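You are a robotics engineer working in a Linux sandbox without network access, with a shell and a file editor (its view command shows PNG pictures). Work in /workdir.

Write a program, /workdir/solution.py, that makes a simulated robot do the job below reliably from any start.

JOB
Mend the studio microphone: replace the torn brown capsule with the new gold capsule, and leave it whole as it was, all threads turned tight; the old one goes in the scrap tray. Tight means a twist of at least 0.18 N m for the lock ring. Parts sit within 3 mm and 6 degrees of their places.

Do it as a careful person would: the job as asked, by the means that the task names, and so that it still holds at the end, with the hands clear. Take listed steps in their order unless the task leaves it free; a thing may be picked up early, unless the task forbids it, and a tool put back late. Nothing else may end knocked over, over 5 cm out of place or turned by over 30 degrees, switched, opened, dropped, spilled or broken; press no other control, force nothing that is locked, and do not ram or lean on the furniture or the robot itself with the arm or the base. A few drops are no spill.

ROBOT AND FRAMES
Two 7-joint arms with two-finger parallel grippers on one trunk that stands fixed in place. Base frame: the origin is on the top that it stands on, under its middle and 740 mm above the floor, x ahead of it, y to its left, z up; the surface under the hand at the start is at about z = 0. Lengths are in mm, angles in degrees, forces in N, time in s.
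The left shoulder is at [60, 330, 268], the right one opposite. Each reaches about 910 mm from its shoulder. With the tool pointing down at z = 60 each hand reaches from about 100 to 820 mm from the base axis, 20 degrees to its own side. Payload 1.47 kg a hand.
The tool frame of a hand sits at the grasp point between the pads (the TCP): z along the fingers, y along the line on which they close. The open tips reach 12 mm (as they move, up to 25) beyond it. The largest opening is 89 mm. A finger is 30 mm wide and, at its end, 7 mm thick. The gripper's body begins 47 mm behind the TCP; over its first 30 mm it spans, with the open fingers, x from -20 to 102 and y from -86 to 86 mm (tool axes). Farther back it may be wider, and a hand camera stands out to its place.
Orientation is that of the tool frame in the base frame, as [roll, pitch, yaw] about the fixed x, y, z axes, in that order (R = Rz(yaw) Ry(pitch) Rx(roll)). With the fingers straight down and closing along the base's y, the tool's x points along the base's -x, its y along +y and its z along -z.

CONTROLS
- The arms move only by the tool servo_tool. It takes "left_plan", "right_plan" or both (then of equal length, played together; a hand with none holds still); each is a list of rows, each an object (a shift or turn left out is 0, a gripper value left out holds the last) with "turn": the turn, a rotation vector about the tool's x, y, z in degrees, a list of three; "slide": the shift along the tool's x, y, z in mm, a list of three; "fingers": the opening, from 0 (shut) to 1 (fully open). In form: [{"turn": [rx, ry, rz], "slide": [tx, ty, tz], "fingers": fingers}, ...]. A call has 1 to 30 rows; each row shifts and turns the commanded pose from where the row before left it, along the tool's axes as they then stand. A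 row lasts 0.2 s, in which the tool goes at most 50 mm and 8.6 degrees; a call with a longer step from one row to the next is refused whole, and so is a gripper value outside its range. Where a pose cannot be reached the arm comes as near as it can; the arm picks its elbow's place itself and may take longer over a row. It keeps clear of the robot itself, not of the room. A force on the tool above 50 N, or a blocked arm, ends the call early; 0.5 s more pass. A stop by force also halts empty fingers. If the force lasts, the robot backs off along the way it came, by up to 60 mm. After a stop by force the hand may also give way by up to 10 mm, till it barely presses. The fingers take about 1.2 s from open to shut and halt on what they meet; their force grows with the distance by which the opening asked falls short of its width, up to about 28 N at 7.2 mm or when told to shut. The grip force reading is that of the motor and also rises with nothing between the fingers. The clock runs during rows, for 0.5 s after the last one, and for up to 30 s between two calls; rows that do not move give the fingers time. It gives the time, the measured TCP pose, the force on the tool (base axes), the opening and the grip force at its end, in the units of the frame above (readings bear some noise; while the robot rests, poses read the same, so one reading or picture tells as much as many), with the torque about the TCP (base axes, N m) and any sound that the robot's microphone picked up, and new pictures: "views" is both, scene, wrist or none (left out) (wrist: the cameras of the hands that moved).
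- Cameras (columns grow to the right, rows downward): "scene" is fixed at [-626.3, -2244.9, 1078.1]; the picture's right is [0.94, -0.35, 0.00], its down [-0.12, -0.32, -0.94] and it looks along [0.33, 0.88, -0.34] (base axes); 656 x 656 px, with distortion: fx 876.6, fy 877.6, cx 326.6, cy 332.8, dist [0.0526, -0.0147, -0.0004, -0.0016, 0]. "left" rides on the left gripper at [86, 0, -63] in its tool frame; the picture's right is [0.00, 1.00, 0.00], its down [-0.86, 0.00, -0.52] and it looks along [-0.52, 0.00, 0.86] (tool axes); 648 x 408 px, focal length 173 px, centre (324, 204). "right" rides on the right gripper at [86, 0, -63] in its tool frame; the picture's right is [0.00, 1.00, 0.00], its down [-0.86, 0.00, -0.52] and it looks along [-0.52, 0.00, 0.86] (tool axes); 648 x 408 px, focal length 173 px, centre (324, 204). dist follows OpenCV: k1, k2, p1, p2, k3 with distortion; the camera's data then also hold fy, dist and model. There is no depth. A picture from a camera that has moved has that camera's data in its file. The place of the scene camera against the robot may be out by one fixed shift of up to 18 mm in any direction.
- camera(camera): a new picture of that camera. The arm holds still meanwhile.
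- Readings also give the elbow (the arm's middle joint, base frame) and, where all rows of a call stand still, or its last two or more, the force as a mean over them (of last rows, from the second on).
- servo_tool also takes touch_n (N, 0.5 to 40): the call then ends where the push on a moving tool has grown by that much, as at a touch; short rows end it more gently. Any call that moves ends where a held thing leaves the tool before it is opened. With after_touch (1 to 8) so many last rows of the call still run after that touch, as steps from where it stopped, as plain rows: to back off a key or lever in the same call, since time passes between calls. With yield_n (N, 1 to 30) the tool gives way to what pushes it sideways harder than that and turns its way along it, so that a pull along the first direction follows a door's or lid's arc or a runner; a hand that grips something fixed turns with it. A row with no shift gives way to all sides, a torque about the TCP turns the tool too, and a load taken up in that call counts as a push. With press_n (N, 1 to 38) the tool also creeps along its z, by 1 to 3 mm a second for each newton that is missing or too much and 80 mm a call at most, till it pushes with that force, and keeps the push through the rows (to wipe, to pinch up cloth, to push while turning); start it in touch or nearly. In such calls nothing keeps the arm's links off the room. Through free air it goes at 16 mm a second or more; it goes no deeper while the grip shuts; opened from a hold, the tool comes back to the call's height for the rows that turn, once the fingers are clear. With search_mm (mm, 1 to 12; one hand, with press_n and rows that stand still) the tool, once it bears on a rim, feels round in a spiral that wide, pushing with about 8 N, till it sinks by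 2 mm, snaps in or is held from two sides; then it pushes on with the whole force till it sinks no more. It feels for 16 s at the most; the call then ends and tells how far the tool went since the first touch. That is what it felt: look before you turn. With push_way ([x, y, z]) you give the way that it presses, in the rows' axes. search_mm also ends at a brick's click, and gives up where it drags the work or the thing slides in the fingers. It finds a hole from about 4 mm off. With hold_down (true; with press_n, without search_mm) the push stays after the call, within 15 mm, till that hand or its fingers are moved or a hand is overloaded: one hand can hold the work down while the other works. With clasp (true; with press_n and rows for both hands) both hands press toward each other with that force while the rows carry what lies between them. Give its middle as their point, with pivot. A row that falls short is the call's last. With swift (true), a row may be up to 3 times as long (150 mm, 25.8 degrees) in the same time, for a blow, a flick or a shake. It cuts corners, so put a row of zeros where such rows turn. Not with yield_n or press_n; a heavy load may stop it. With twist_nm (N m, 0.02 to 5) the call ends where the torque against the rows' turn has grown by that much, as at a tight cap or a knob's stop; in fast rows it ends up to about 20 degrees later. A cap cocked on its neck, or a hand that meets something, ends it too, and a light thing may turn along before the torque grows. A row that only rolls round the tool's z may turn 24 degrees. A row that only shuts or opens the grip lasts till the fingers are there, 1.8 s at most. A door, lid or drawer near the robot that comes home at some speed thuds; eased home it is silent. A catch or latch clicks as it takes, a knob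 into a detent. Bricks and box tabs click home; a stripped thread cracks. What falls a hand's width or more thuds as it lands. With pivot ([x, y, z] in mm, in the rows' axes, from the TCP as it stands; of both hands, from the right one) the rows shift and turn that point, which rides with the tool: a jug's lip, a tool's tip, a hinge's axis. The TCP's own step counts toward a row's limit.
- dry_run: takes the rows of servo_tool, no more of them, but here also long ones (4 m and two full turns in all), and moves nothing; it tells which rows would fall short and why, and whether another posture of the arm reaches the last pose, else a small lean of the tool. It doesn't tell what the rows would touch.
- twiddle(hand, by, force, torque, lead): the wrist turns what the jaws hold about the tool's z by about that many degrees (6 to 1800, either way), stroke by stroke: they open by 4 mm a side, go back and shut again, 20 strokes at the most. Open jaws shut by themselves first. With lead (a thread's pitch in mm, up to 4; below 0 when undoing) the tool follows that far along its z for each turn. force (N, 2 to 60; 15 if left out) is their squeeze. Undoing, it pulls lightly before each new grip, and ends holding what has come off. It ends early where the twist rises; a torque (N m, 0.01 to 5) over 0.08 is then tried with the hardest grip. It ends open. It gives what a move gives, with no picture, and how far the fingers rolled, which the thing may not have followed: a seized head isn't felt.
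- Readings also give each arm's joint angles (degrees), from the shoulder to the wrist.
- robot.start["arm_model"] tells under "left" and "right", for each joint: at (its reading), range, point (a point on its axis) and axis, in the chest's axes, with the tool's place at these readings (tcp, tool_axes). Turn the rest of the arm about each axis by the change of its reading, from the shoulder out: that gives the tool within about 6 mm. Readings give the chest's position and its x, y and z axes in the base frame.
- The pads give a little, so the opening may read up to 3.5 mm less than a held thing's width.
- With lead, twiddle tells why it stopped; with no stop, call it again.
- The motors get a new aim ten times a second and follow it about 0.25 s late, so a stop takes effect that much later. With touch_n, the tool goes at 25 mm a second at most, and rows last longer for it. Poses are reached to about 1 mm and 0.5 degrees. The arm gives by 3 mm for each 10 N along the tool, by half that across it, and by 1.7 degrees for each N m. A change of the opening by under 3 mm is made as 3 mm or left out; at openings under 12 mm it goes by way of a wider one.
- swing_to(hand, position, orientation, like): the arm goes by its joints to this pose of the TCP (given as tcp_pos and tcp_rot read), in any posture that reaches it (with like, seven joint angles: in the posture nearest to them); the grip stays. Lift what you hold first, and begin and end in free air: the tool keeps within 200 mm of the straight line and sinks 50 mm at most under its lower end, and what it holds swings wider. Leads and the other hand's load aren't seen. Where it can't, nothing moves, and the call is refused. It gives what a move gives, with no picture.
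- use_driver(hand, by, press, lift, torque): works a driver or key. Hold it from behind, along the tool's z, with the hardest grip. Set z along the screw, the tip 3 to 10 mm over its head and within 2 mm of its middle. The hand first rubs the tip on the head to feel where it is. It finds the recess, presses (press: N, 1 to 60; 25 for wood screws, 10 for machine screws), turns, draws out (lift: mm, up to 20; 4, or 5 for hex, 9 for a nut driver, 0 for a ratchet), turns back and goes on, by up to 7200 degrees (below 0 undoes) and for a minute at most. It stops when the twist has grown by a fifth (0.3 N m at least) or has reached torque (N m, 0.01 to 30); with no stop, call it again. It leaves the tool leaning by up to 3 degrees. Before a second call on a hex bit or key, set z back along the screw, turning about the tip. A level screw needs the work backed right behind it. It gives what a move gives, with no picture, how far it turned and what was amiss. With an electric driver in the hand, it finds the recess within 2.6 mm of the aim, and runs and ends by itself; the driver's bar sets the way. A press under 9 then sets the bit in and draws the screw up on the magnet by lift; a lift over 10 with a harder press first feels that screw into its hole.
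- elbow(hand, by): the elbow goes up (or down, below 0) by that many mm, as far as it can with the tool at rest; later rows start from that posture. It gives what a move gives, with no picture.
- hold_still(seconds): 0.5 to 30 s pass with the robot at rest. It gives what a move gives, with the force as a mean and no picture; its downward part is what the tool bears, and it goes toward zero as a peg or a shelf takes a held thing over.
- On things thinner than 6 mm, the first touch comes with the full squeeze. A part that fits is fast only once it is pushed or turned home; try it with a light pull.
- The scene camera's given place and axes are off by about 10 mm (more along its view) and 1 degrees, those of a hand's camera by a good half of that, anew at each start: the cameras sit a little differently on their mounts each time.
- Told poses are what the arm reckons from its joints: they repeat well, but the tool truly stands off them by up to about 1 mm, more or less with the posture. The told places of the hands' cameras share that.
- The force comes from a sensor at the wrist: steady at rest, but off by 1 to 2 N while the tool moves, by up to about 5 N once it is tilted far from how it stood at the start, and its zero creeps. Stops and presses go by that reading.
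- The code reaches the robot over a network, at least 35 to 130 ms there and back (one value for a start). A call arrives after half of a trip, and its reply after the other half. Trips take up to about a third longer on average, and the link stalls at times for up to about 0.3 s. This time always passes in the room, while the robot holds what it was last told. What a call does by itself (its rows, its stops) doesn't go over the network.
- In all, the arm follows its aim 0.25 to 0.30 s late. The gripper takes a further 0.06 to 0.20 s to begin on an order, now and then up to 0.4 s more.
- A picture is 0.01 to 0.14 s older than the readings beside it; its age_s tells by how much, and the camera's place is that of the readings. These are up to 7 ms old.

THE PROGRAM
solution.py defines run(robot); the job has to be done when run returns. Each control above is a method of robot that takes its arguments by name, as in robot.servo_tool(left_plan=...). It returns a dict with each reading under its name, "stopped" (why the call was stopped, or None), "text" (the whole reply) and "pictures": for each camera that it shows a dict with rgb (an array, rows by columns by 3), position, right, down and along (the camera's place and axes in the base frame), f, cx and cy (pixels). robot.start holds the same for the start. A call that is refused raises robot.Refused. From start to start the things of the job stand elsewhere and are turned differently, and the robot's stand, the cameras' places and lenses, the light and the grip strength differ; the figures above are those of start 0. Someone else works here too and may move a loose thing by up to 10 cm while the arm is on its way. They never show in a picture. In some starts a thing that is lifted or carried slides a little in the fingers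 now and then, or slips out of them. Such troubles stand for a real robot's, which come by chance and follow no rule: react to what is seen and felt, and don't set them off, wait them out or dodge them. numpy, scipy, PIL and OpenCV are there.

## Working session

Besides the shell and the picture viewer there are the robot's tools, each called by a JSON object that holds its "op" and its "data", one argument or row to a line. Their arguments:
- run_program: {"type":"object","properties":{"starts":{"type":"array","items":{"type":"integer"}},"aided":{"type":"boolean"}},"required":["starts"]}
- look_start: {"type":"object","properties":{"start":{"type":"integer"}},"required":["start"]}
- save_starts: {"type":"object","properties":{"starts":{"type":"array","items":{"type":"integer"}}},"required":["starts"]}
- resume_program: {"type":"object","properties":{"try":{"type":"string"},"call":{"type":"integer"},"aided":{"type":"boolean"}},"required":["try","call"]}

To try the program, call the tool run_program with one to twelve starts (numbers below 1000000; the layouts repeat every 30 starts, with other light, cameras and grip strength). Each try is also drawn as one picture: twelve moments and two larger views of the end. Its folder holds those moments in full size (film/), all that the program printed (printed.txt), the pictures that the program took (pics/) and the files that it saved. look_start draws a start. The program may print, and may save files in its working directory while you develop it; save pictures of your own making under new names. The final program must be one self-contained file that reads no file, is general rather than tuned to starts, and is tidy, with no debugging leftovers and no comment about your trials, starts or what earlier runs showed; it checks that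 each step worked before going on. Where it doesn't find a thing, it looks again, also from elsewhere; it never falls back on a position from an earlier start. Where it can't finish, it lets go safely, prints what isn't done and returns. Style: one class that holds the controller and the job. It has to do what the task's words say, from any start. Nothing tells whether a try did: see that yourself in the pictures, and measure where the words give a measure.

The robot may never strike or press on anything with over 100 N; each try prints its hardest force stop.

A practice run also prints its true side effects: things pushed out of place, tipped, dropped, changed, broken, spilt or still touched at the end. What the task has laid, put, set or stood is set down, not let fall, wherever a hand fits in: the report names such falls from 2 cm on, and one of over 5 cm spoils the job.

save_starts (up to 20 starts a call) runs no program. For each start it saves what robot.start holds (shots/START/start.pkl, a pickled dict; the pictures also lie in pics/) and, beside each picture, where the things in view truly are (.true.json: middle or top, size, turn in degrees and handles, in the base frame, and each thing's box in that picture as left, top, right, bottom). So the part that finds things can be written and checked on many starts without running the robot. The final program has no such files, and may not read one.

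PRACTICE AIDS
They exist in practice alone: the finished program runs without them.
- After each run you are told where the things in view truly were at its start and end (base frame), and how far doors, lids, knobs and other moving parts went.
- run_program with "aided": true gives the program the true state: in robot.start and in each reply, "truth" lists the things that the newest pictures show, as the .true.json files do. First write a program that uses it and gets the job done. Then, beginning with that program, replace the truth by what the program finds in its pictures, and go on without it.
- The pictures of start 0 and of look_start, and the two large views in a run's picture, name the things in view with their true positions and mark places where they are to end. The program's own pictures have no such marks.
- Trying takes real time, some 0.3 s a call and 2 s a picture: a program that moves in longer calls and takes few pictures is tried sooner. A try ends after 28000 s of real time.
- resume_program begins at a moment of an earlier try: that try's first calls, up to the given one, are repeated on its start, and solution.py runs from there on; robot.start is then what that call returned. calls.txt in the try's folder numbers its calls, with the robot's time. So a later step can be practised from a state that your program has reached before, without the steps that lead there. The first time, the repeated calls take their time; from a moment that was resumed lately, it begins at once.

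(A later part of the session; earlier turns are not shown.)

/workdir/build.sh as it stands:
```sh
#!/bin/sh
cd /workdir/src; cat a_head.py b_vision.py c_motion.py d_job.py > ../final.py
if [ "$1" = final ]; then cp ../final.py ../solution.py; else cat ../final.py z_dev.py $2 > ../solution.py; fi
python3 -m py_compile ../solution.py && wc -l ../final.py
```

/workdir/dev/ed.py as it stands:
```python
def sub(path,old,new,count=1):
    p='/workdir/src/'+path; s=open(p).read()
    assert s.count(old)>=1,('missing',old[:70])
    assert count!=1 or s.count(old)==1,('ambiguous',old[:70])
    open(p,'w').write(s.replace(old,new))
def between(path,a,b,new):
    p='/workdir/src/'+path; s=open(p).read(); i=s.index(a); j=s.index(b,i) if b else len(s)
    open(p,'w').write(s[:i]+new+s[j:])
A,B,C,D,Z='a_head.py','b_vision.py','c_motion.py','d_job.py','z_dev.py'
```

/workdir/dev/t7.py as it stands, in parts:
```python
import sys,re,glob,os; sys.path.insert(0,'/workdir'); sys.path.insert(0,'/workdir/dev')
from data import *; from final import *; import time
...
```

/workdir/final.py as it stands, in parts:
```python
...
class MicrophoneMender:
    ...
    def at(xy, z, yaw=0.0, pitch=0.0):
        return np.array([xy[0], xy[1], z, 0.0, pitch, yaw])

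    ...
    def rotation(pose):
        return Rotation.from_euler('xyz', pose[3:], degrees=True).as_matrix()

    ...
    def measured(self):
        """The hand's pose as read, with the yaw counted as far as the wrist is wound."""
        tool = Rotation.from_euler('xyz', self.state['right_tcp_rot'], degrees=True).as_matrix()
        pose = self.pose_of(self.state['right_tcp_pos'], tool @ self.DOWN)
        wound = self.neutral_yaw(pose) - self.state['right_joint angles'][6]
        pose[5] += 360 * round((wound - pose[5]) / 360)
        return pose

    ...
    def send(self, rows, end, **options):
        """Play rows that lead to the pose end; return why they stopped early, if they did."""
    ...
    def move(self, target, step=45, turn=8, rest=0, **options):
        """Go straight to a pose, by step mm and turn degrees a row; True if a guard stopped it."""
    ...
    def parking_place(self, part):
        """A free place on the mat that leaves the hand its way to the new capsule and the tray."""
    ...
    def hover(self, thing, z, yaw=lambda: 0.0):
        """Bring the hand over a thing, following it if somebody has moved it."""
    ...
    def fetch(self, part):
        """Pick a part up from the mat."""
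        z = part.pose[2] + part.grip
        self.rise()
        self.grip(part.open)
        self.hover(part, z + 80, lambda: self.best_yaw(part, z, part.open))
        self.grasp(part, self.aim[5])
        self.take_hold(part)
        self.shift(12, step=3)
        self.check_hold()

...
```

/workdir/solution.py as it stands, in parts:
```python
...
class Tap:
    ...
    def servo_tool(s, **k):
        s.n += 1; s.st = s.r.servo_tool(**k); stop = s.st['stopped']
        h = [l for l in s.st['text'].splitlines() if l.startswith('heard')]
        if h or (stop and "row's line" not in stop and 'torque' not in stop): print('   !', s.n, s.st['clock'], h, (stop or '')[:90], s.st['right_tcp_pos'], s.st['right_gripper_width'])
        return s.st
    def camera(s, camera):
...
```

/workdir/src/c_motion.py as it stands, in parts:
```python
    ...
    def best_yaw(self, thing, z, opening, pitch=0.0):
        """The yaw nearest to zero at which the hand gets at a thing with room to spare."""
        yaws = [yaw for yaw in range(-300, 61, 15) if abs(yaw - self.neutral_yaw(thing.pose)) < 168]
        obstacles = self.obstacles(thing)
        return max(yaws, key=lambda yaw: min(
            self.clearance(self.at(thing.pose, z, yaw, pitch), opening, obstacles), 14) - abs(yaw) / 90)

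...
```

View /workdir/runs/034_start19044/film.png

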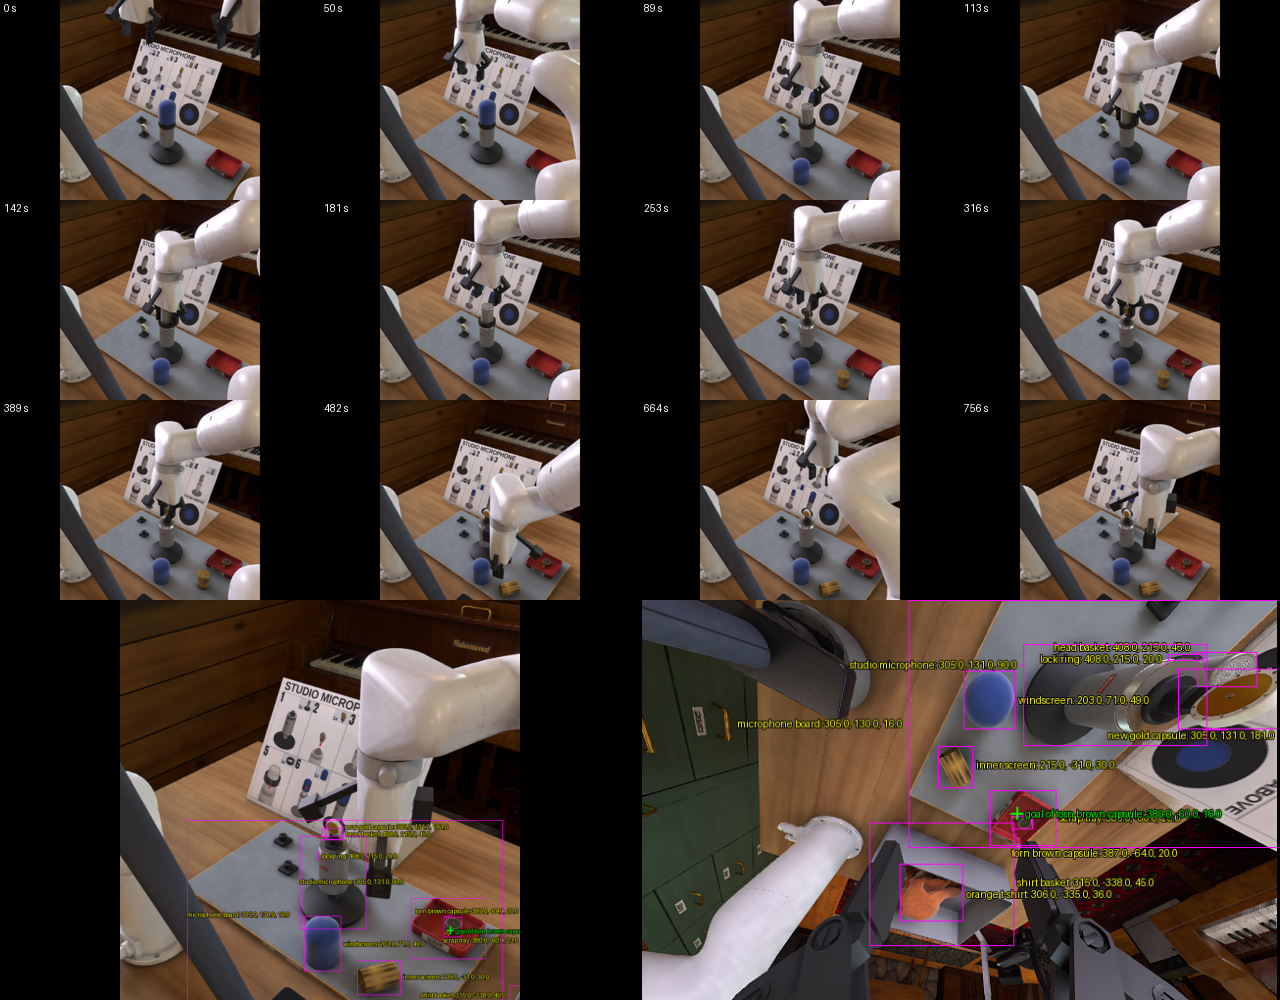

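View /workdir/v/s.png

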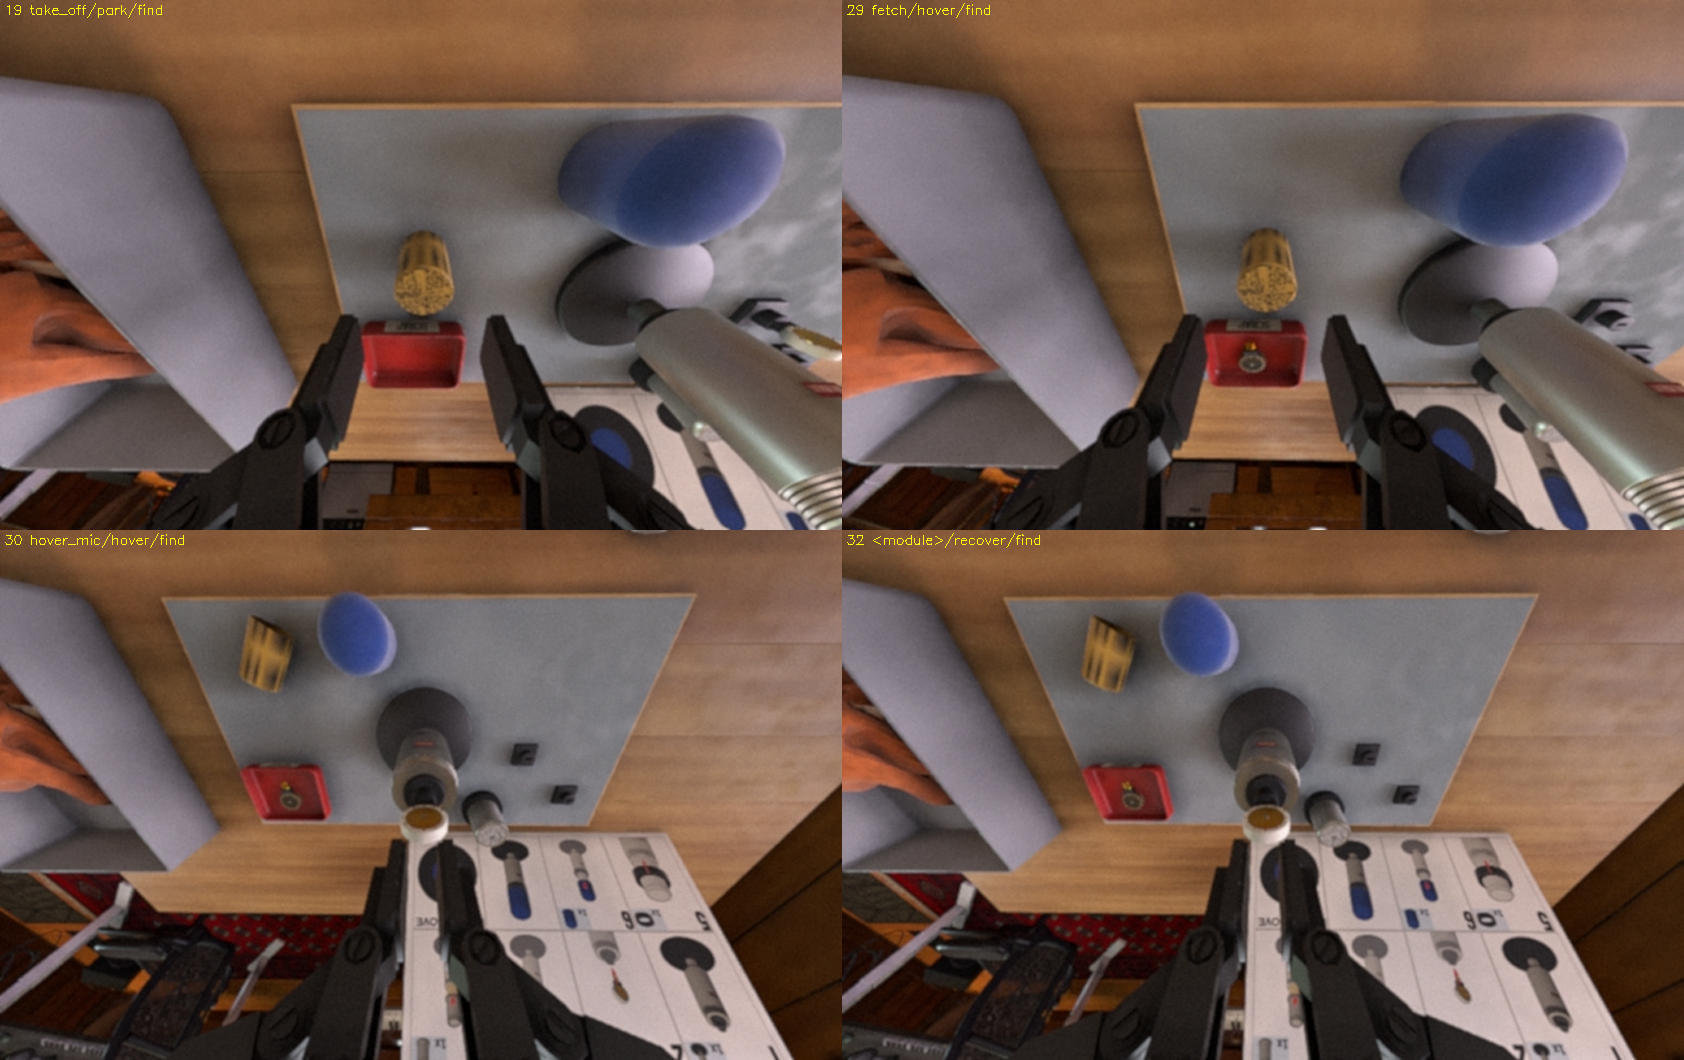

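```bash
cd /workdir/dev; cat > /tmp/e1.py <<'E'
import sys; sys.path.insert(0,'/workdir/dev')
from ed import *
sub(D, """        self.hover(part, z + 80, lambda: self.best_yaw(part, z, part.open))
""", """        for gap in (45, 5):                     # from the fingertips to its top
            self.hover(part, self.MAT_Z + part.height + self.TIPS + gap,
                       lambda: self.best_yaw(part, z, part.open))
""")
E
python3 /tmp/e1.py; cd ..; ./build.sh; cat dev/sum.sh; grep -h -B2 -A6 "spot.*wide" runs/03[124]*/log.txt | grep -A6 -B3 -E "(inner screen|windscreen|head basket) wide" | grep -v 19044 | head -90
```

```text
1036 ../final.py
#!/bin/bash
for d in runs/$1_start*; do L=$d/log.txt
echo "${d#runs/}: $(grep -E 'Mz 0\.[1-9]' $L | grep 'grip 67' | sed -E 's/.*Mz (.*) undone (-?[0-9]+).*/\1@\2/' | tr '\n' ' ')| foam $(grep 'height windscreen' $L | awk '{printf "%s%s ", $7,$8}')| scr $(grep 'height inner' $L | awk '{printf "%s%s ", $8,$9}')| pull $(grep 'feed 1.2' $L | grep -oE ':[0-9.]+' | tr -d : | sort -n | tail -1) push $(grep 'feed -2 ' $L | grep -oE ':[0-9.]+' | tr -d : | sort -n | tail -1) cling $(grep 'feed 2 ' $L | grep -oE ':[0-9.]+' | tr -d : | sort -n | tail -1) | pecks $(grep -c 'feed -1.5' $L) | minq $(grep ' near ' $L | grep -oE 'q[0-9.]+|None' | sort | head -1) lit $(grep litter $L | awk '{print $5}' | tr '\n' ' ')"
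done
--
358 c241 s28 spot microphone near [305.4  79.4  -0.5] q1.00 
358 c242 s29 height inner screen err 4.9 q0.36  tcp [304.   78.6 243.6]
358 c243 s30 spot inner screen wide [373.7 221.4  -0.1] q0.90 
364 c247 s31 spot inner screen near [375.  223.2  -0.1] q0.92 
370 c250 s31 lower 43.0 False [375.6 223.5  42.3]
374 c254 s31 grip 0 35.6 Mz -0.01 undone 1080 [374.9 223.2  42.9  44.8]
380 c259 s32 spot microphone near [304.7  79.5  -0.5] q1.00 
390 c262 s32 lower 181.5 False [305.6  79.7 181.9]
392 c265 s33 spot microphone near [304.7  79.4  -0.5] q1.00 
--
--
340 c227 s26 STEP put_on inner screen
346 c232 s27 spot inner screen near None 
346 c232 s27 spot inner screen wide [395.8 122.3  -0. ] q0.75 
353 c237 s28 spot inner screen near [392.  106.5  -0. ] q0.98 
358 c241 s29 spot inner screen near [392.  106.3  -0. ] q0.96 
364 c244 s29 lower 43.0 False [391.3 106.6  42.5]
369 c249 s29 grip 0 35.6 Mz -0.01 undone 1080 [ 392.2  105.8   42.5 -164.7]
377 c255 s30 spot microphone near [304.9  80.8   0.2] q0.97 
389 c261 s30 lower 181.5 True [305.   80.9 182.3]
--
--
353 c247 s27 spot inner screen near [237.6 191.8   0. ] q0.91 
356 c251 s28 spot inner screen near None 
356 c251 s28 spot inner screen wide [281.6 232.   -0.2] q0.87 
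361 c255 s29 spot inner screen near [281.9 232.5  -0.2] q0.97 
369 c261 s29 lower 43.0 False [281.7 232.9  42.6]
373 c264 s29 grip 0 36.6 Mz 0.01 undone 1080 [281.9 232.9  42.7 -29.9]
379 c269 s30 spot microphone near [305.2  80.    0. ] q1.00 
391 c276 s30 lower 181.5 True [305.1  80.  182.8]
394 c279 s31 spot microphone near [305.3  80.    0. ] q1.00 
--
--
414 c296 s33 spot inner screen near [400.5 177.9   0. ] q0.79 
418 c300 s34 spot inner screen near None 
418 c300 s34 spot inner screen wide [387.5 220.7  -0. ] q0.91 
424 c305 s35 spot inner screen near [387.2 220.2  -0. ] q0.95 
431 c309 s35 lower 43.0 False [387.3 220.2  42.3]
435 c313 s35 grip 0 36.5 Mz 0.00 undone 1080 [ 387.5  220.3   42.8 -120. ]
443 c319 s36 spot microphone near [304.8  79.3  -0.2] q1.00 
456 c326 s36 lower 181.5 True [304.8  79.1 182.9]
459 c329 s37 spot microphone near [304.6  79.   -0.2] q1.00 
--
--
513 c350 s33 STEP put_on windscreen
517 c354 s34 spot windscreen near None 
517 c354 s34 spot windscreen wide [231.8 -43.7  -0.1] q0.76 
522 c358 s35 spot windscreen near None 
522 c358 s35 spot windscreen wide [254.7 -81.1  -0.1] q0.92 
526 c362 s36 spot windscreen near [254.6 -81.   -0.1] q0.85 
532 c365 s36 lower 42.0 False [255.5 -80.6  42.2]
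536 c370 s36 grip 56.3 53.2 Mz -0.01 undone -9 [254.1 -81.3  42.4   0.3]
   ! 371 536.6 [] stopped in row 2 (right hand): the held thing left the tool; the commanded pose is now the [254.0, -81.3, 42.4] 56.9
538 c373 s37 height windscreen err 0.5 q0.83  tcp [254.2 -81.8  54.4]
541 c376 s38 spot microphone near [304.5  80.4  -0.5] q1.00 
--
--
405 c280 s32 spot microphone near [304.9  80.5   0. ] q0.96 
405 c281 s33 height head basket err 0.6 q0.19  tcp [304.2  80.7 246.9]
405 c282 s34 spot head basket wide [207.3  23.4  -0. ] q0.94 
411 c286 s35 spot head basket near [206.2  22.5  -0. ] q0.93 
417 c289 s35 lower 58.0 False [206.4  22.4  57.9]
420 c291 s35 grip 0 41.5 Mz 0.02 undone 1080 [206.2  22.5  58.2   0.2]
426 c296 s36 spot microphone near [304.7  80.3   0. ] q0.98 
439 c302 s36 lower 196.5 True [305.3  80.5 198.4]
443 c306 s37 spot microphone near [304.7  80.5   0. ] q0.97 
--
557 c368 s38 spot windscreen near [204.7 144.3   0. ] q0.81 
561 c372 s39 spot windscreen near None 
561 c372 s39 spot windscreen wide [202.8 109.6  -0. ] q0.87 
566 c376 s40 spot windscreen near [202.7 109.4  -0. ] q0.89 
574 c382 s40 lower 42.0 False [202.6 108.6  41.9]
579 c387 s40 grip 56.3 56.3 Mz 0.00 undone -10 [202.7 108.8  41.9   0.4]
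582 c390 s41 height windscreen err -0.6 q0.76  tcp [202.9 108.9  54.6]
585 c393 s42 spot microphone near [304.7  80.8   0. ] q0.98 
585 c394 s43 height windscreen err -2.8 q0.85  tcp [305.   80.3 272.1]
--
--
213 c122 s15 spot microphone near [305.  129.7   0.3] q0.94 
213 c123 s16 height head basket err 4.3 q0.13  tcp [305.6 129.6 246.8]
213 c124 s17 spot head basket wide [409.5 214.3  -0.2] q0.83 
213 c124 s17 STEP take_off inner screen
216 c126 s18 spot microphone near [304.9 129.7   0.3] q0.94 
224 c132 s18 lower 183.0 False [305.  129.9 182.9]
226 c134 s18 grip 0 36.7 Mz 0.00 undone 1080 [305.  130.  183.2   0. ]
231 c136 s18 place [ -41.2 -179.8]
242 c142 s18 lower 41.0 True [263.8 -49.2  42.4]
--
472 c332 s30 spot microphone near [304.5 130.4  -0.2] q0.94 
```

{"op": "run_program", "data": {
  "starts": [24001,24102,24203,24304,24405,24506,24607,24708,24809,24910,25011,25112]
}}

```text
start 24001: the program ran to its end; ended at 556 s after 390 calls; force stops 0; side effects: none; picture: runs/035_start24001/film.png
truly, at the start (base frame, mm): windscreen middle [305.0, 80.0, 199.0], turned -90.0 degrees; new gold capsule middle [325.0, 210.0, 44.0], turned -90.0 degrees; lock ring middle [305.0, 80.0, 151.0], turned -90.0 degrees; mic scrap top [380.0, -110.0, 16.0], turned -90.0 degrees; studio microphone middle [305.0, 80.0, 90.0], turned -90.0 degrees; scrap tray middle [380.0, -110.0, 23.0], turned -90.0 degrees; microphone board middle [305.0, 80.0, 16.0], turned -90.0 degrees
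truly, at the end (base frame, mm): windscreen middle [305.0, 80.0, 199.0], turned -91.0 degrees; new gold capsule middle [305.0, 80.0, 181.0], turned -91.0 degrees; lock ring middle [305.0, 80.0, 151.0], turned 170.0 degrees; torn brown capsule middle [384.0, -113.0, 20.0], turned -87.0 degrees; mic scrap top [380.0, -110.0, 16.0], turned -90.0 degrees; studio microphone middle [305.0, 80.0, 90.0], turned -91.0 degrees; microphone board middle [305.0, 80.0, 16.0], turned -90.0 degrees; scrap tray middle [380.0, -110.0, 23.0], turned -90.0 degrees; microphone leaflet middle [582.0, 242.0, 133.0], turned -92.0 degrees
The microphone is mended.

start 24102: the program ran to its end; ended at 590 s after 393 calls; force stops 0; side effects: none; picture: runs/035_start24102/film.png
truly, at the start (base frame, mm): windscreen middle [305.0, 80.0, 199.0], turned -90.0 degrees; new gold capsule middle [325.0, 210.0, 44.0], turned -90.0 degrees; lock ring middle [305.0, 80.0, 151.0], turned -90.0 degrees; mic scrap top [380.0, -110.0, 16.0], turned -90.0 degrees; studio microphone middle [305.0, 80.0, 90.0], turned -90.0 degrees; scrap tray middle [380.0, -110.0, 23.0], turned -90.0 degrees
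truly, at the end (base frame, mm): windscreen middle [305.0, 80.0, 199.0], turned -92.0 degrees; new gold capsule middle [305.0, 80.0, 181.0], turned -90.0 degrees; lock ring middle [305.0, 80.0, 151.0], turned 171.0 degrees; torn brown capsule middle [383.0, -112.0, 20.0], turned -88.0 degrees; mic scrap top [380.0, -110.0, 16.0], turned -90.0 degrees; studio microphone middle [305.0, 80.0, 90.0], turned -91.0 degrees; microphone board middle [305.0, 80.0, 16.0], turned -90.0 degrees; scrap tray middle [380.0, -110.0, 23.0], turned -90.0 degrees; microphone leaflet middle [571.0, 285.0, 133.0], turned -91.0 degrees
The microphone is mended.

start 24203: the program ran to its end; ended at 565 s after 374 calls; force stops 0; side effects: none; picture: runs/035_start24203/film.png
truly, at the start (base frame, mm): windscreen middle [305.0, 80.0, 199.0], turned -90.0 degrees; new gold capsule middle [325.0, 210.0, 44.0], turned -90.0 degrees; lock ring middle [305.0, 80.0, 151.0], turned -90.0 degrees; mic scrap top [380.0, -110.0, 16.0], turned -90.0 degrees; studio microphone middle [305.0, 80.0, 90.0], turned -90.0 degrees; microphone leaflet middle [567.0, 207.0, 133.0], turned -89.0 degrees; microphone board middle [305.0, 80.0, 16.0], turned -90.0 degrees
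truly, at the end (base frame, mm): windscreen middle [305.0, 80.0, 199.0], turned -88.0 degrees; new gold capsule middle [306.0, 81.0, 181.0], turned -89.0 degrees; lock ring middle [306.0, 81.0, 151.0], turned 172.0 degrees; torn brown capsule middle [386.0, -112.0, 20.0], turned -92.0 degrees; mic scrap top [380.0, -110.0, 16.0], turned -90.0 degrees; studio microphone middle [306.0, 81.0, 90.0], turned -90.0 degrees; microphone board middle [305.0, 80.0, 16.0], turned -90.0 degrees; scrap tray middle [380.0, -110.0, 23.0], turned -90.0 degrees; microphone leaflet middle [567.0, 207.0, 133.0], turned -89.0 degrees
The microphone is mended.

start 24304: the program ran to its end; ended at 603 s after 383 calls; force stops 0; side effects: none; picture: runs/035_start24304/film.png
truly, at the start (base frame, mm): windscreen middle [305.0, 80.0, 199.0], turned -90.0 degrees; new gold capsule middle [325.0, 210.0, 44.0], turned -90.0 degrees; lock ring middle [305.0, 80.0, 151.0], turned -90.0 degrees; mic scrap top [380.0, -110.0, 16.0], turned -90.0 degrees; studio microphone middle [305.0, 80.0, 90.0], turned -90.0 degrees; microphone leaflet middle [564.0, 263.0, 133.0], turned -90.0 degrees; scrap tray middle [380.0, -110.0, 23.0], turned -90.0 degrees
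truly, at the end (base frame, mm): windscreen middle [305.0, 80.0, 199.0], turned -90.0 degrees; new gold capsule middle [305.0, 80.0, 181.0], turned -90.0 degrees; lock ring middle [305.0, 80.0, 151.0], turned 175.0 degrees; torn brown capsule middle [386.0, -114.0, 20.0], turned -92.0 degrees; mic scrap top [380.0, -110.0, 16.0], turned -90.0 degrees; studio microphone middle [305.0, 80.0, 90.0], turned -91.0 degrees; microphone board middle [305.0, 80.0, 16.0], turned -90.0 degrees; scrap tray middle [380.0, -110.0, 23.0], turned -90.0 degrees; microphone leaflet middle [564.0, 263.0, 133.0], turned -90.0 degrees
The microphone is mended.

start 24405: the program ran to its end; ended at 584 s after 390 calls; force stops 0; side effects: none; picture: runs/035_start24405/film.png
truly, at the start (base frame, mm): windscreen middle [305.0, -20.0, 199.0], turned -90.0 degrees; new gold capsule middle [325.0, 110.0, 44.0], turned -90.0 degrees; lock ring middle [305.0, -20.0, 151.0], turned -90.0 degrees; mic scrap top [380.0, -210.0, 16.0], turned -90.0 degrees; studio microphone middle [305.0, -20.0, 90.0], turned -90.0 degrees; scrap tray middle [380.0, -210.0, 23.0], turned -90.0 degrees; microphone leaflet middle [589.0, 160.0, 133.0], turned -90.0 degrees; microphone board middle [305.0, -20.0, 16.0], turned -90.0 degrees
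truly, at the end (base frame, mm): windscreen middle [305.0, -20.0, 199.0], turned -90.0 degrees; new gold capsule middle [305.0, -20.0, 181.0], turned -90.0 degrees; lock ring middle [305.0, -20.0, 151.0], turned 169.0 degrees; torn brown capsule middle [385.0, -210.0, 20.0], turned -88.0 degrees; mic scrap top [380.0, -210.0, 16.0], turned -90.0 degrees; studio microphone middle [305.0, -20.0, 90.0], turned -91.0 degrees; microphone board middle [305.0, -20.0, 16.0], turned -90.0 degrees; scrap tray middle [380.0, -210.0, 23.0], turned -90.0 degrees; microphone leaflet middle [589.0, 160.0, 133.0], turned -90.0 degrees
The microphone is mended.

start 24506: the program ran to its end; ended at 563 s after 385 calls; force stops 0; side effects: none; picture: runs/035_start24506/film.png
truly, at the start (base frame, mm): windscreen middle [305.0, 80.0, 199.0], turned -90.0 degrees; new gold capsule middle [325.0, 210.0, 44.0], turned -90.0 degrees; lock ring middle [305.0, 80.0, 151.0], turned -90.0 degrees; mic scrap top [380.0, -110.0, 16.0], turned -90.0 degrees; studio microphone middle [305.0, 80.0, 90.0], turned -90.0 degrees; scrap tray middle [380.0, -110.0, 23.0], turned -90.0 degrees; microphone leaflet middle [575.0, 282.0, 133.0], turned -94.0 degrees
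truly, at the end (base frame, mm): windscreen middle [305.0, 81.0, 199.0], turned -87.0 degrees; new gold capsule middle [305.0, 80.0, 181.0], turned -90.0 degrees; lock ring middle [305.0, 80.0, 151.0], turned 171.0 degrees; torn brown capsule middle [386.0, -107.0, 20.0], turned -79.0 degrees; mic scrap top [380.0, -110.0, 16.0], turned -90.0 degrees; studio microphone middle [305.0, 80.0, 90.0], turned -90.0 degrees; microphone board middle [305.0, 80.0, 16.0], turned -90.0 degrees; scrap tray middle [380.0, -110.0, 23.0], turned -90.0 degrees; microphone leaflet middle [575.0, 282.0, 133.0], turned -94.0 degrees
The microphone is mended.

start 24607: the program ran to its end; ended at 608 s after 414 calls; force stops 0; side effects: none; picture: runs/035_start24607/film.png
truly, at the start (base frame, mm): windscreen middle [305.0, 80.0, 199.0], turned -90.0 degrees; new gold capsule middle [325.0, 210.0, 44.0], turned -90.0 degrees; lock ring middle [305.0, 80.0, 151.0], turned -90.0 degrees; mic scrap top [380.0, -110.0, 16.0], turned -90.0 degrees; studio microphone middle [305.0, 80.0, 90.0], turned -90.0 degrees; scrap tray middle [380.0, -110.0, 23.0], turned -90.0 degrees; microphone leaflet middle [573.0, 226.0, 133.0], turned -88.0 degrees; microphone board middle [305.0, 80.0, 16.0], turned -90.0 degrees
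truly, at the end (base frame, mm): windscreen middle [303.0, 81.0, 198.0], turned -91.0 degrees; new gold capsule middle [304.0, 80.0, 181.0], turned -89.0 degrees; lock ring middle [304.0, 80.0, 151.0], turned 171.0 degrees; torn brown capsule middle [378.0, -110.0, 20.0], turned -90.0 degrees; mic scrap top [380.0, -110.0, 16.0], turned -90.0 degrees; studio microphone middle [304.0, 80.0, 90.0], turned -89.0 degrees; microphone board middle [305.0, 80.0, 16.0], turned -90.0 degrees; scrap tray middle [380.0, -110.0, 23.0], turned -90.0 degrees; microphone leaflet middle [573.0, 226.0, 133.0], turned -88.0 degrees
Trying again: the windscreen stands 39 mm too high
 The microphone is mended.

start 24708: the program ran to its end; ended at 725 s after 497 calls; force stops 0; side effects: none; picture: runs/035_start24708/film.png
truly, at the start (base frame, mm): windscreen middle [305.0, 80.0, 199.0], turned -90.0 degrees; new gold capsule middle [325.0, 210.0, 44.0], turned -90.0 degrees; lock ring middle [305.0, 80.0, 151.0], turned -90.0 degrees; mic scrap top [380.0, -110.0, 16.0], turned -90.0 degrees; studio microphone middle [305.0, 80.0, 90.0], turned -90.0 degrees; scrap tray middle [380.0, -110.0, 23.0], turned -90.0 degrees; microphone board middle [305.0, 80.0, 16.0], turned -90.0 degrees; microphone leaflet middle [592.0, 278.0, 133.0], turned -90.0 degrees
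truly, at the end (base frame, mm): windscreen middle [304.0, 80.0, 199.0], turned -88.0 degrees; new gold capsule middle [305.0, 80.0, 181.0], turned -88.0 degrees; lock ring middle [305.0, 80.0, 151.0], turned 172.0 degrees; torn brown capsule middle [387.0, -111.0, 20.0], turned -86.0 degrees; mic scrap top [380.0, -110.0, 16.0], turned -90.0 degrees; studio microphone middle [305.0, 80.0, 90.0], turned -91.0 degrees; microphone board middle [305.0, 80.0, 16.0], turned -90.0 degrees; scrap tray middle [380.0, -110.0, 23.0], turned -90.0 degrees; microphone leaflet middle [592.0, 278.0, 133.0], turned -90.0 degrees
Trying again: the head basket has slipped out
 The microphone is mended.

start 24809: the program ran to its end; ended at 566 s after 381 calls; force stops 0; side effects: none; picture: runs/035_start24809/film.png
truly, at the start (base frame, mm): windscreen middle [305.0, 80.0, 199.0], turned -90.0 degrees; new gold capsule middle [325.0, 210.0, 44.0], turned -90.0 degrees; lock ring middle [305.0, 80.0, 151.0], turned -90.0 degrees; mic scrap top [380.0, -110.0, 16.0], turned -90.0 degrees; studio microphone middle [305.0, 80.0, 90.0], turned -90.0 degrees; scrap tray middle [380.0, -110.0, 23.0], turned -90.0 degrees; microphone board middle [305.0, 80.0, 16.0], turned -90.0 degrees
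truly, at the end (base frame, mm): windscreen middle [305.0, 80.0, 199.0], turned -90.0 degrees; new gold capsule middle [305.0, 80.0, 181.0], turned -90.0 degrees; lock ring middle [305.0, 80.0, 151.0], turned 169.0 degrees; torn brown capsule middle [381.0, -104.0, 20.0], turned -86.0 degrees; mic scrap top [380.0, -110.0, 16.0], turned -90.0 degrees; studio microphone middle [305.0, 80.0, 90.0], turned -91.0 degrees; microphone board middle [305.0, 80.0, 16.0], turned -90.0 degrees; scrap tray middle [380.0, -110.0, 23.0], turned -90.0 degrees; microphone leaflet middle [578.0, 251.0, 133.0], turned -93.0 degrees
The microphone is mended.

start 24910: the program ran to its end; ended at 549 s after 377 calls; force stops 0; side effects: none; picture: runs/035_start24910/film.png
truly, at the start (base frame, mm): windscreen middle [305.0, 30.0, 199.0], turned -90.0 degrees; new gold capsule middle [325.0, 160.0, 44.0], turned -90.0 degrees; lock ring middle [305.0, 30.0, 151.0], turned -90.0 degrees; mic scrap top [380.0, -160.0, 16.0], turned -90.0 degrees; studio microphone middle [305.0, 30.0, 90.0], turned -90.0 degrees; microphone leaflet middle [574.0, 201.0, 133.0], turned -87.0 degrees; microphone board middle [305.0, 30.0, 16.0], turned -90.0 degrees; scrap tray middle [380.0, -160.0, 23.0], turned -90.0 degrees
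truly, at the end (base frame, mm): windscreen middle [305.0, 30.0, 199.0], turned -85.0 degrees; new gold capsule middle [305.0, 31.0, 181.0], turned -89.0 degrees; lock ring middle [305.0, 31.0, 151.0], turned 173.0 degrees; torn brown capsule middle [381.0, -165.0, 20.0], turned -76.0 degrees; mic scrap top [380.0, -160.0, 16.0], turned -90.0 degrees; studio microphone middle [305.0, 31.0, 90.0], turned -90.0 degrees; microphone board middle [305.0, 30.0, 16.0], turned -90.0 degrees; scrap tray middle [380.0, -160.0, 23.0], turned -90.0 degrees; microphone leaflet middle [574.0, 201.0, 133.0], turned -87.0 degrees
The microphone is mended.

start 25011: the program ran to its end; ended at 564 s after 382 calls; force stops 0; side effects: none; picture: runs/035_start25011/film.png
truly, at the start (base frame, mm): windscreen middle [305.0, 80.0, 199.0], turned -90.0 degrees; new gold capsule middle [325.0, 210.0, 44.0], turned -90.0 degrees; lock ring middle [305.0, 80.0, 151.0], turned -90.0 degrees; mic scrap top [380.0, -110.0, 16.0], turned -90.0 degrees; studio microphone middle [305.0, 80.0, 90.0], turned -90.0 degrees; scrap tray middle [380.0, -110.0, 23.0], turned -90.0 degrees; microphone board middle [305.0, 80.0, 16.0], turned -90.0 degrees; microphone leaflet middle [579.0, 253.0, 133.0], turned -87.0 degrees
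truly, at the end (base frame, mm): windscreen middle [305.0, 79.0, 199.0], turned -88.0 degrees; new gold capsule middle [305.0, 80.0, 181.0], turned -91.0 degrees; lock ring middle [305.0, 80.0, 151.0], turned 172.0 degrees; torn brown capsule middle [382.0, -112.0, 20.0], turned -94.0 degrees; mic scrap top [380.0, -110.0, 16.0], turned -90.0 degrees; studio microphone middle [305.0, 80.0, 90.0], turned -91.0 degrees; microphone board middle [305.0, 80.0, 16.0], turned -90.0 degrees; scrap tray middle [380.0, -110.0, 23.0], turned -90.0 degrees; microphone leaflet middle [579.0, 253.0, 133.0], turned -87.0 degrees
The microphone is mended.

start 25112: the program ran to its end; ended at 551 s after 367 calls; force stops 0; side effects: none; picture: runs/035_start25112/film.png
truly, at the start (base frame, mm): head basket middle [305.0, 80.0, 185.0], turned -90.0 degrees; windscreen middle [305.0, 80.0, 199.0], turned -90.0 degrees; new gold capsule middle [325.0, 210.0, 44.0], turned -90.0 degrees; lock ring middle [305.0, 80.0, 151.0], turned -90.0 degrees; mic scrap top [380.0, -110.0, 16.0], turned -90.0 degrees; studio microphone middle [305.0, 80.0, 90.0], turned -90.0 degrees; scrap tray middle [380.0, -110.0, 23.0], turned -90.0 degrees; microphone leaflet middle [564.0, 296.0, 133.0], turned -91.0 degrees
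truly, at the end (base frame, mm): windscreen middle [304.0, 80.0, 199.0], turned -87.0 degrees; new gold capsule middle [305.0, 80.0, 181.0], turned -91.0 degrees; lock ring middle [305.0, 80.0, 151.0], turned 172.0 degrees; torn brown capsule middle [377.0, -112.0, 20.0], turned -87.0 degrees; mic scrap top [380.0, -110.0, 16.0], turned -90.0 degrees; studio microphone middle [305.0, 80.0, 90.0], turned -90.0 degrees; microphone board middle [305.0, 80.0, 16.0], turned -90.0 degrees; scrap tray middle [380.0, -110.0, 23.0], turned -90.0 degrees; microphone leaflet middle [564.0, 296.0, 133.0], turned -91.0 degrees
The microphone is mended.
```

```bash
cd /workdir; dev/sum.sh 035; grep -n -B8 -A22 "Trying" runs/035_start24607/log.txt | cut -c1-170; echo ------; grep -n -B6 -A12 "Trying" runs/035_start24708/log.txt | cut -c1-190
```

```text
035_start24001: 0.31@-11 | foam -0.1q0.85 -3.9q0.82 -1.5q0.75 -2.7q0.89 -0.4q0.91 | scr 0.3q0.50 -0.8q0.87 | pull 18.1 push 30.7 cling 1.0 | pecks 1 | minq q0.74 lit 0.16 
035_start24102: 0.29@-10 | foam -2.4q0.89 -0.1q0.68 -1.0q0.95 -0.4q0.90 | scr -0.0q0.73 -1.5q0.81 | pull 20.6 push 31.5 cling 1.1 | pecks 1 | minq q0.82 lit 0.16 
035_start24203: 0.29@-10 | foam -0.0q0.68 -0.7q0.73 -3.9q0.77 -3.5q0.78 -0.8q0.87 | scr 1.3q0.63 -0.2q0.83 | pull 13.9 push 30.1 cling 1.1 | pecks 1 | minq q0.84 lit 0.16 
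035_start24304: 0.31@-11 | foam -1.3q0.80 0.8q0.78 -1.4q0.86 0.5q0.81 | scr -0.3q0.75 0.2q0.80 | pull 15.3 push 14.8 cling 1.3 | pecks 1 | minq q0.80 lit 0.17 
035_start24405: 0.30@-10 | foam -6.4q0.81 -1.9q0.85 -3.7q0.94 0.6q0.92 | scr 2.0q0.61 0.1q0.77 | pull 19.0 push 16.5 cling 1.2 | pecks 3 | minq q0.72 lit 0.17 
035_start24506: 0.28@-10 | foam -3.8q0.81 2.2q0.60 -0.2q0.61 0.0q0.85 | scr -0.3q0.60 0.4q0.83 | pull 16.3 push 23.6 cling 1.4 | pecks 1 | minq q0.79 lit 0.16 
035_start24607: 0.28@-10 | foam -1.6q0.87 -6.2q0.93 0.3q0.69 -0.8q0.75 40.9q0.74 20.4q0.70 | scr -1.6q0.67 -0.7q0.89 | pull 15.1 push 20.7 cling 1.9 | pecks 1 | minq q0.77 lit 0.16 
035_start24708: 0.31@-9 | foam -3.1q0.79 -0.7q0.68 -1.6q0.81 -0.2q0.90 | scr -1.7q0.31 -1.0q0.80 | pull 17.6 push 17.3 cling 1.8 | pecks 11 | minq q0.78 lit 0.17 
035_start24809: 0.28@-9 | foam -5.5q0.77 -0.2q0.75 -1.3q0.88 0.6q0.86 | scr -0.9q0.76 -0.4q0.89 | pull 14.8 push 15.6 cling 1.2 | pecks 1 | minq q0.74 lit 0.17 
035_start24910: 0.28@-9 | foam -3.6q0.68 -0.7q0.67 -2.2q0.84 -1.5q0.89 | scr -0.9q0.57 -0.2q0.86 | pull 14.4 push 22.5 cling 0.9 | pecks 2 | minq q0.76 lit 0.16 
035_start25011: 0.30@-9 | foam -4.2q0.84 1.5q0.74 0.2q0.83 -1.4q0.85 | scr -0.2q0.62 -1.2q0.84 | pull 16.8 push 20.2 cling 1.4 | pecks 1 | minq q0.77 lit 0.16 
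035_start25112: 0.29@-10 | foam -3.1q0.83 1.2q0.64 -0.2q0.86 0.1q0.91 | scr -0.7q0.62 0.7q0.76 | pull 16.2 push 26.8 cling 1.2 | pecks 1 | minq q0.72 lit 0.17 
104-541 c358 s39 height windscreen err 0.3 q0.69  tcp [203.2 160.7  53.9]
105-544 c361 s40 spot microphone near [303.5  81.2   0.2] q0.99 
106-544 c362 s41 height windscreen err -0.8 q0.75  tcp [303.8  80.4 271.9]
107-564 c377 s41 lower 190.5 True [303.9  80.6 229.2]
108-566 c380 s42 spot microphone near [303.6  81.    0.2] q0.99 
109-566 c381 s43 height windscreen err 40.9 q0.74  tcp [303.9  80.5 275.7]
110-569 c383 s43 grip 0 0.0 Mz -0.01 undone -10 [303.6  80.6 311.1   0. ]
111-575 c387 s43 lower 256.0 True [304.2  80.3 298.9]
112:Trying again: the windscreen stands 39 mm too high
113-578 c390 s43 grip 14.0 14.1 Mz 0.01 undone -10 [304.   80.6 313.9   0. ]
114-579 c392 s44 spot microphone near [303.8  81.1   0.2] q1.00 
115-579 c393 s45 height windscreen err 20.4 q0.70  tcp [303.8  82.7 298. ]
116-582 c395 s45 grip 0 0.0 Mz -0.01 undone -10 [303.5  81.9 297.2  -0. ]
117-606 c412 s45 lower 256.0 False [303.6  81.2 254.8]
118-The microphone is mended.
119-608 c414 s45 END
------
31-169 c89 s12 grip 0 57.5 Mz 0.00 undone 1080 [ 304.2   80.5  174.4 -269.8]
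32-180 c97 s13 spot microphone near [303.2  80.6   0.2] q1.00 
33-188 c103 s13 lower 198.0 False [303.7  79.7 197.9]
34-193 c107 s13 grip 0 41.5 Mz -0.01 undone 1080 [304.2  80.5 198.1  -0.1]
35-206 c117 s13 feed 2 False 201.4:0.7 204.1:1.2 205.9:0.8 207.4:1.3 210.2:1.4 211.8:1.1 213.6:0.9
36-   ! 118 209.0 [] stopped in row 14 (right hand): the held thing left the tool; the commanded pose is now th [304.0, 80.5, 280.1] 25.2
37:Trying again: the head basket has slipped out
38-212 c120 s13 grip 14.0 13.9 Mz -0.01 undone 1080 [304.   80.5 279.9  -0.1]
39-213 c122 s14 spot microphone near [303.4  80.9   0.2] q1.00 
40-213 c123 s15 height head basket err -2.5 q0.89  tcp [303.7  80.5 246.7]
41-216 c126 s16 spot microphone near [303.6  80.7   0.2] q1.00 
42-221 c129 s16 lower 198.0 False [303.9  80.1 197.6]
43-224 c131 s16 grip 0 41.5 Mz 0.01 undone 1080 [304.   80.2 198.1  -0.1]
44-237 c141 s16 feed 2 False 201.6:0.9 203.6:0.0 205.5:0.6 207.4:0.8 209.6:1.8 211.6:0.8 214.1:0.8
45-240 c143 s17 height inner screen err -1.7 q0.31  tcp [303.5  80.2 275.8]
46-240 c143 s17 place [-100.6   59.9]
47-250 c149 s17 lower 56.0 True [203.2 139.7  63.9]
48-252 c152 s18 spot head basket near [202.3 140.2   0. ] q0.91 
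49-252 c152 s18 STEP take_off inner screen
```

```bash
cd /workdir; cp solution.py dev/solution_035.py; cp -r src dev/src_035; cat final.py > solution.py; cat >> solution.py <<'E'

import pickle
class Done(Exception): pass
class Exp(MicrophoneMender):
    def park(s):
        if s.held is not s.basket: return super().park()
        rng = np.random.default_rng(int(abs(s.robot.start['right_tcp_pos'][0] * 1000 + s.camera[0] * 1e5)))
        place = s.parking_place(s.held); way = place[:2] - s.aim[:2]; n = int(np.ceil(np.linalg.norm(way) / 45))
        tool = s.rotation(s.aim) @ s.DOWN
        frac = rng.uniform(0.1, 1.0)
        s.move(s.aim + np.r_[way * max(frac - 0.25, 0), 0, 0, 0, 0])
        left = place[:2] - s.aim[:2]; n = int(np.ceil(np.linalg.norm(left) / 45))
        rows = [{'slide': (np.r_[left / n, 0] @ tool).tolist(), 'fingers': 0.6} for _ in range(n)]
        s.state = s.robot.servo_tool(right_plan=rows); s.aim = s.measured(); s.held = None
        s.send([{}] * 10, s.aim)
        s.move(s.at(s.mic.pose, 300))
        r = s.robot.camera(camera='right')
        print('frac %.2f' % frac, 'way', way.round(0), [(t['name'], np.round(t['centre']).tolist(), t['tilt']) for t in r['truth'] if t['name'] in ('head basket', 'lock ring', 'inner screen')])
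        raise Done
def run(robot):
    try: Exp(robot).run()
    except Done: pass
E
```

```text
(no output)
```

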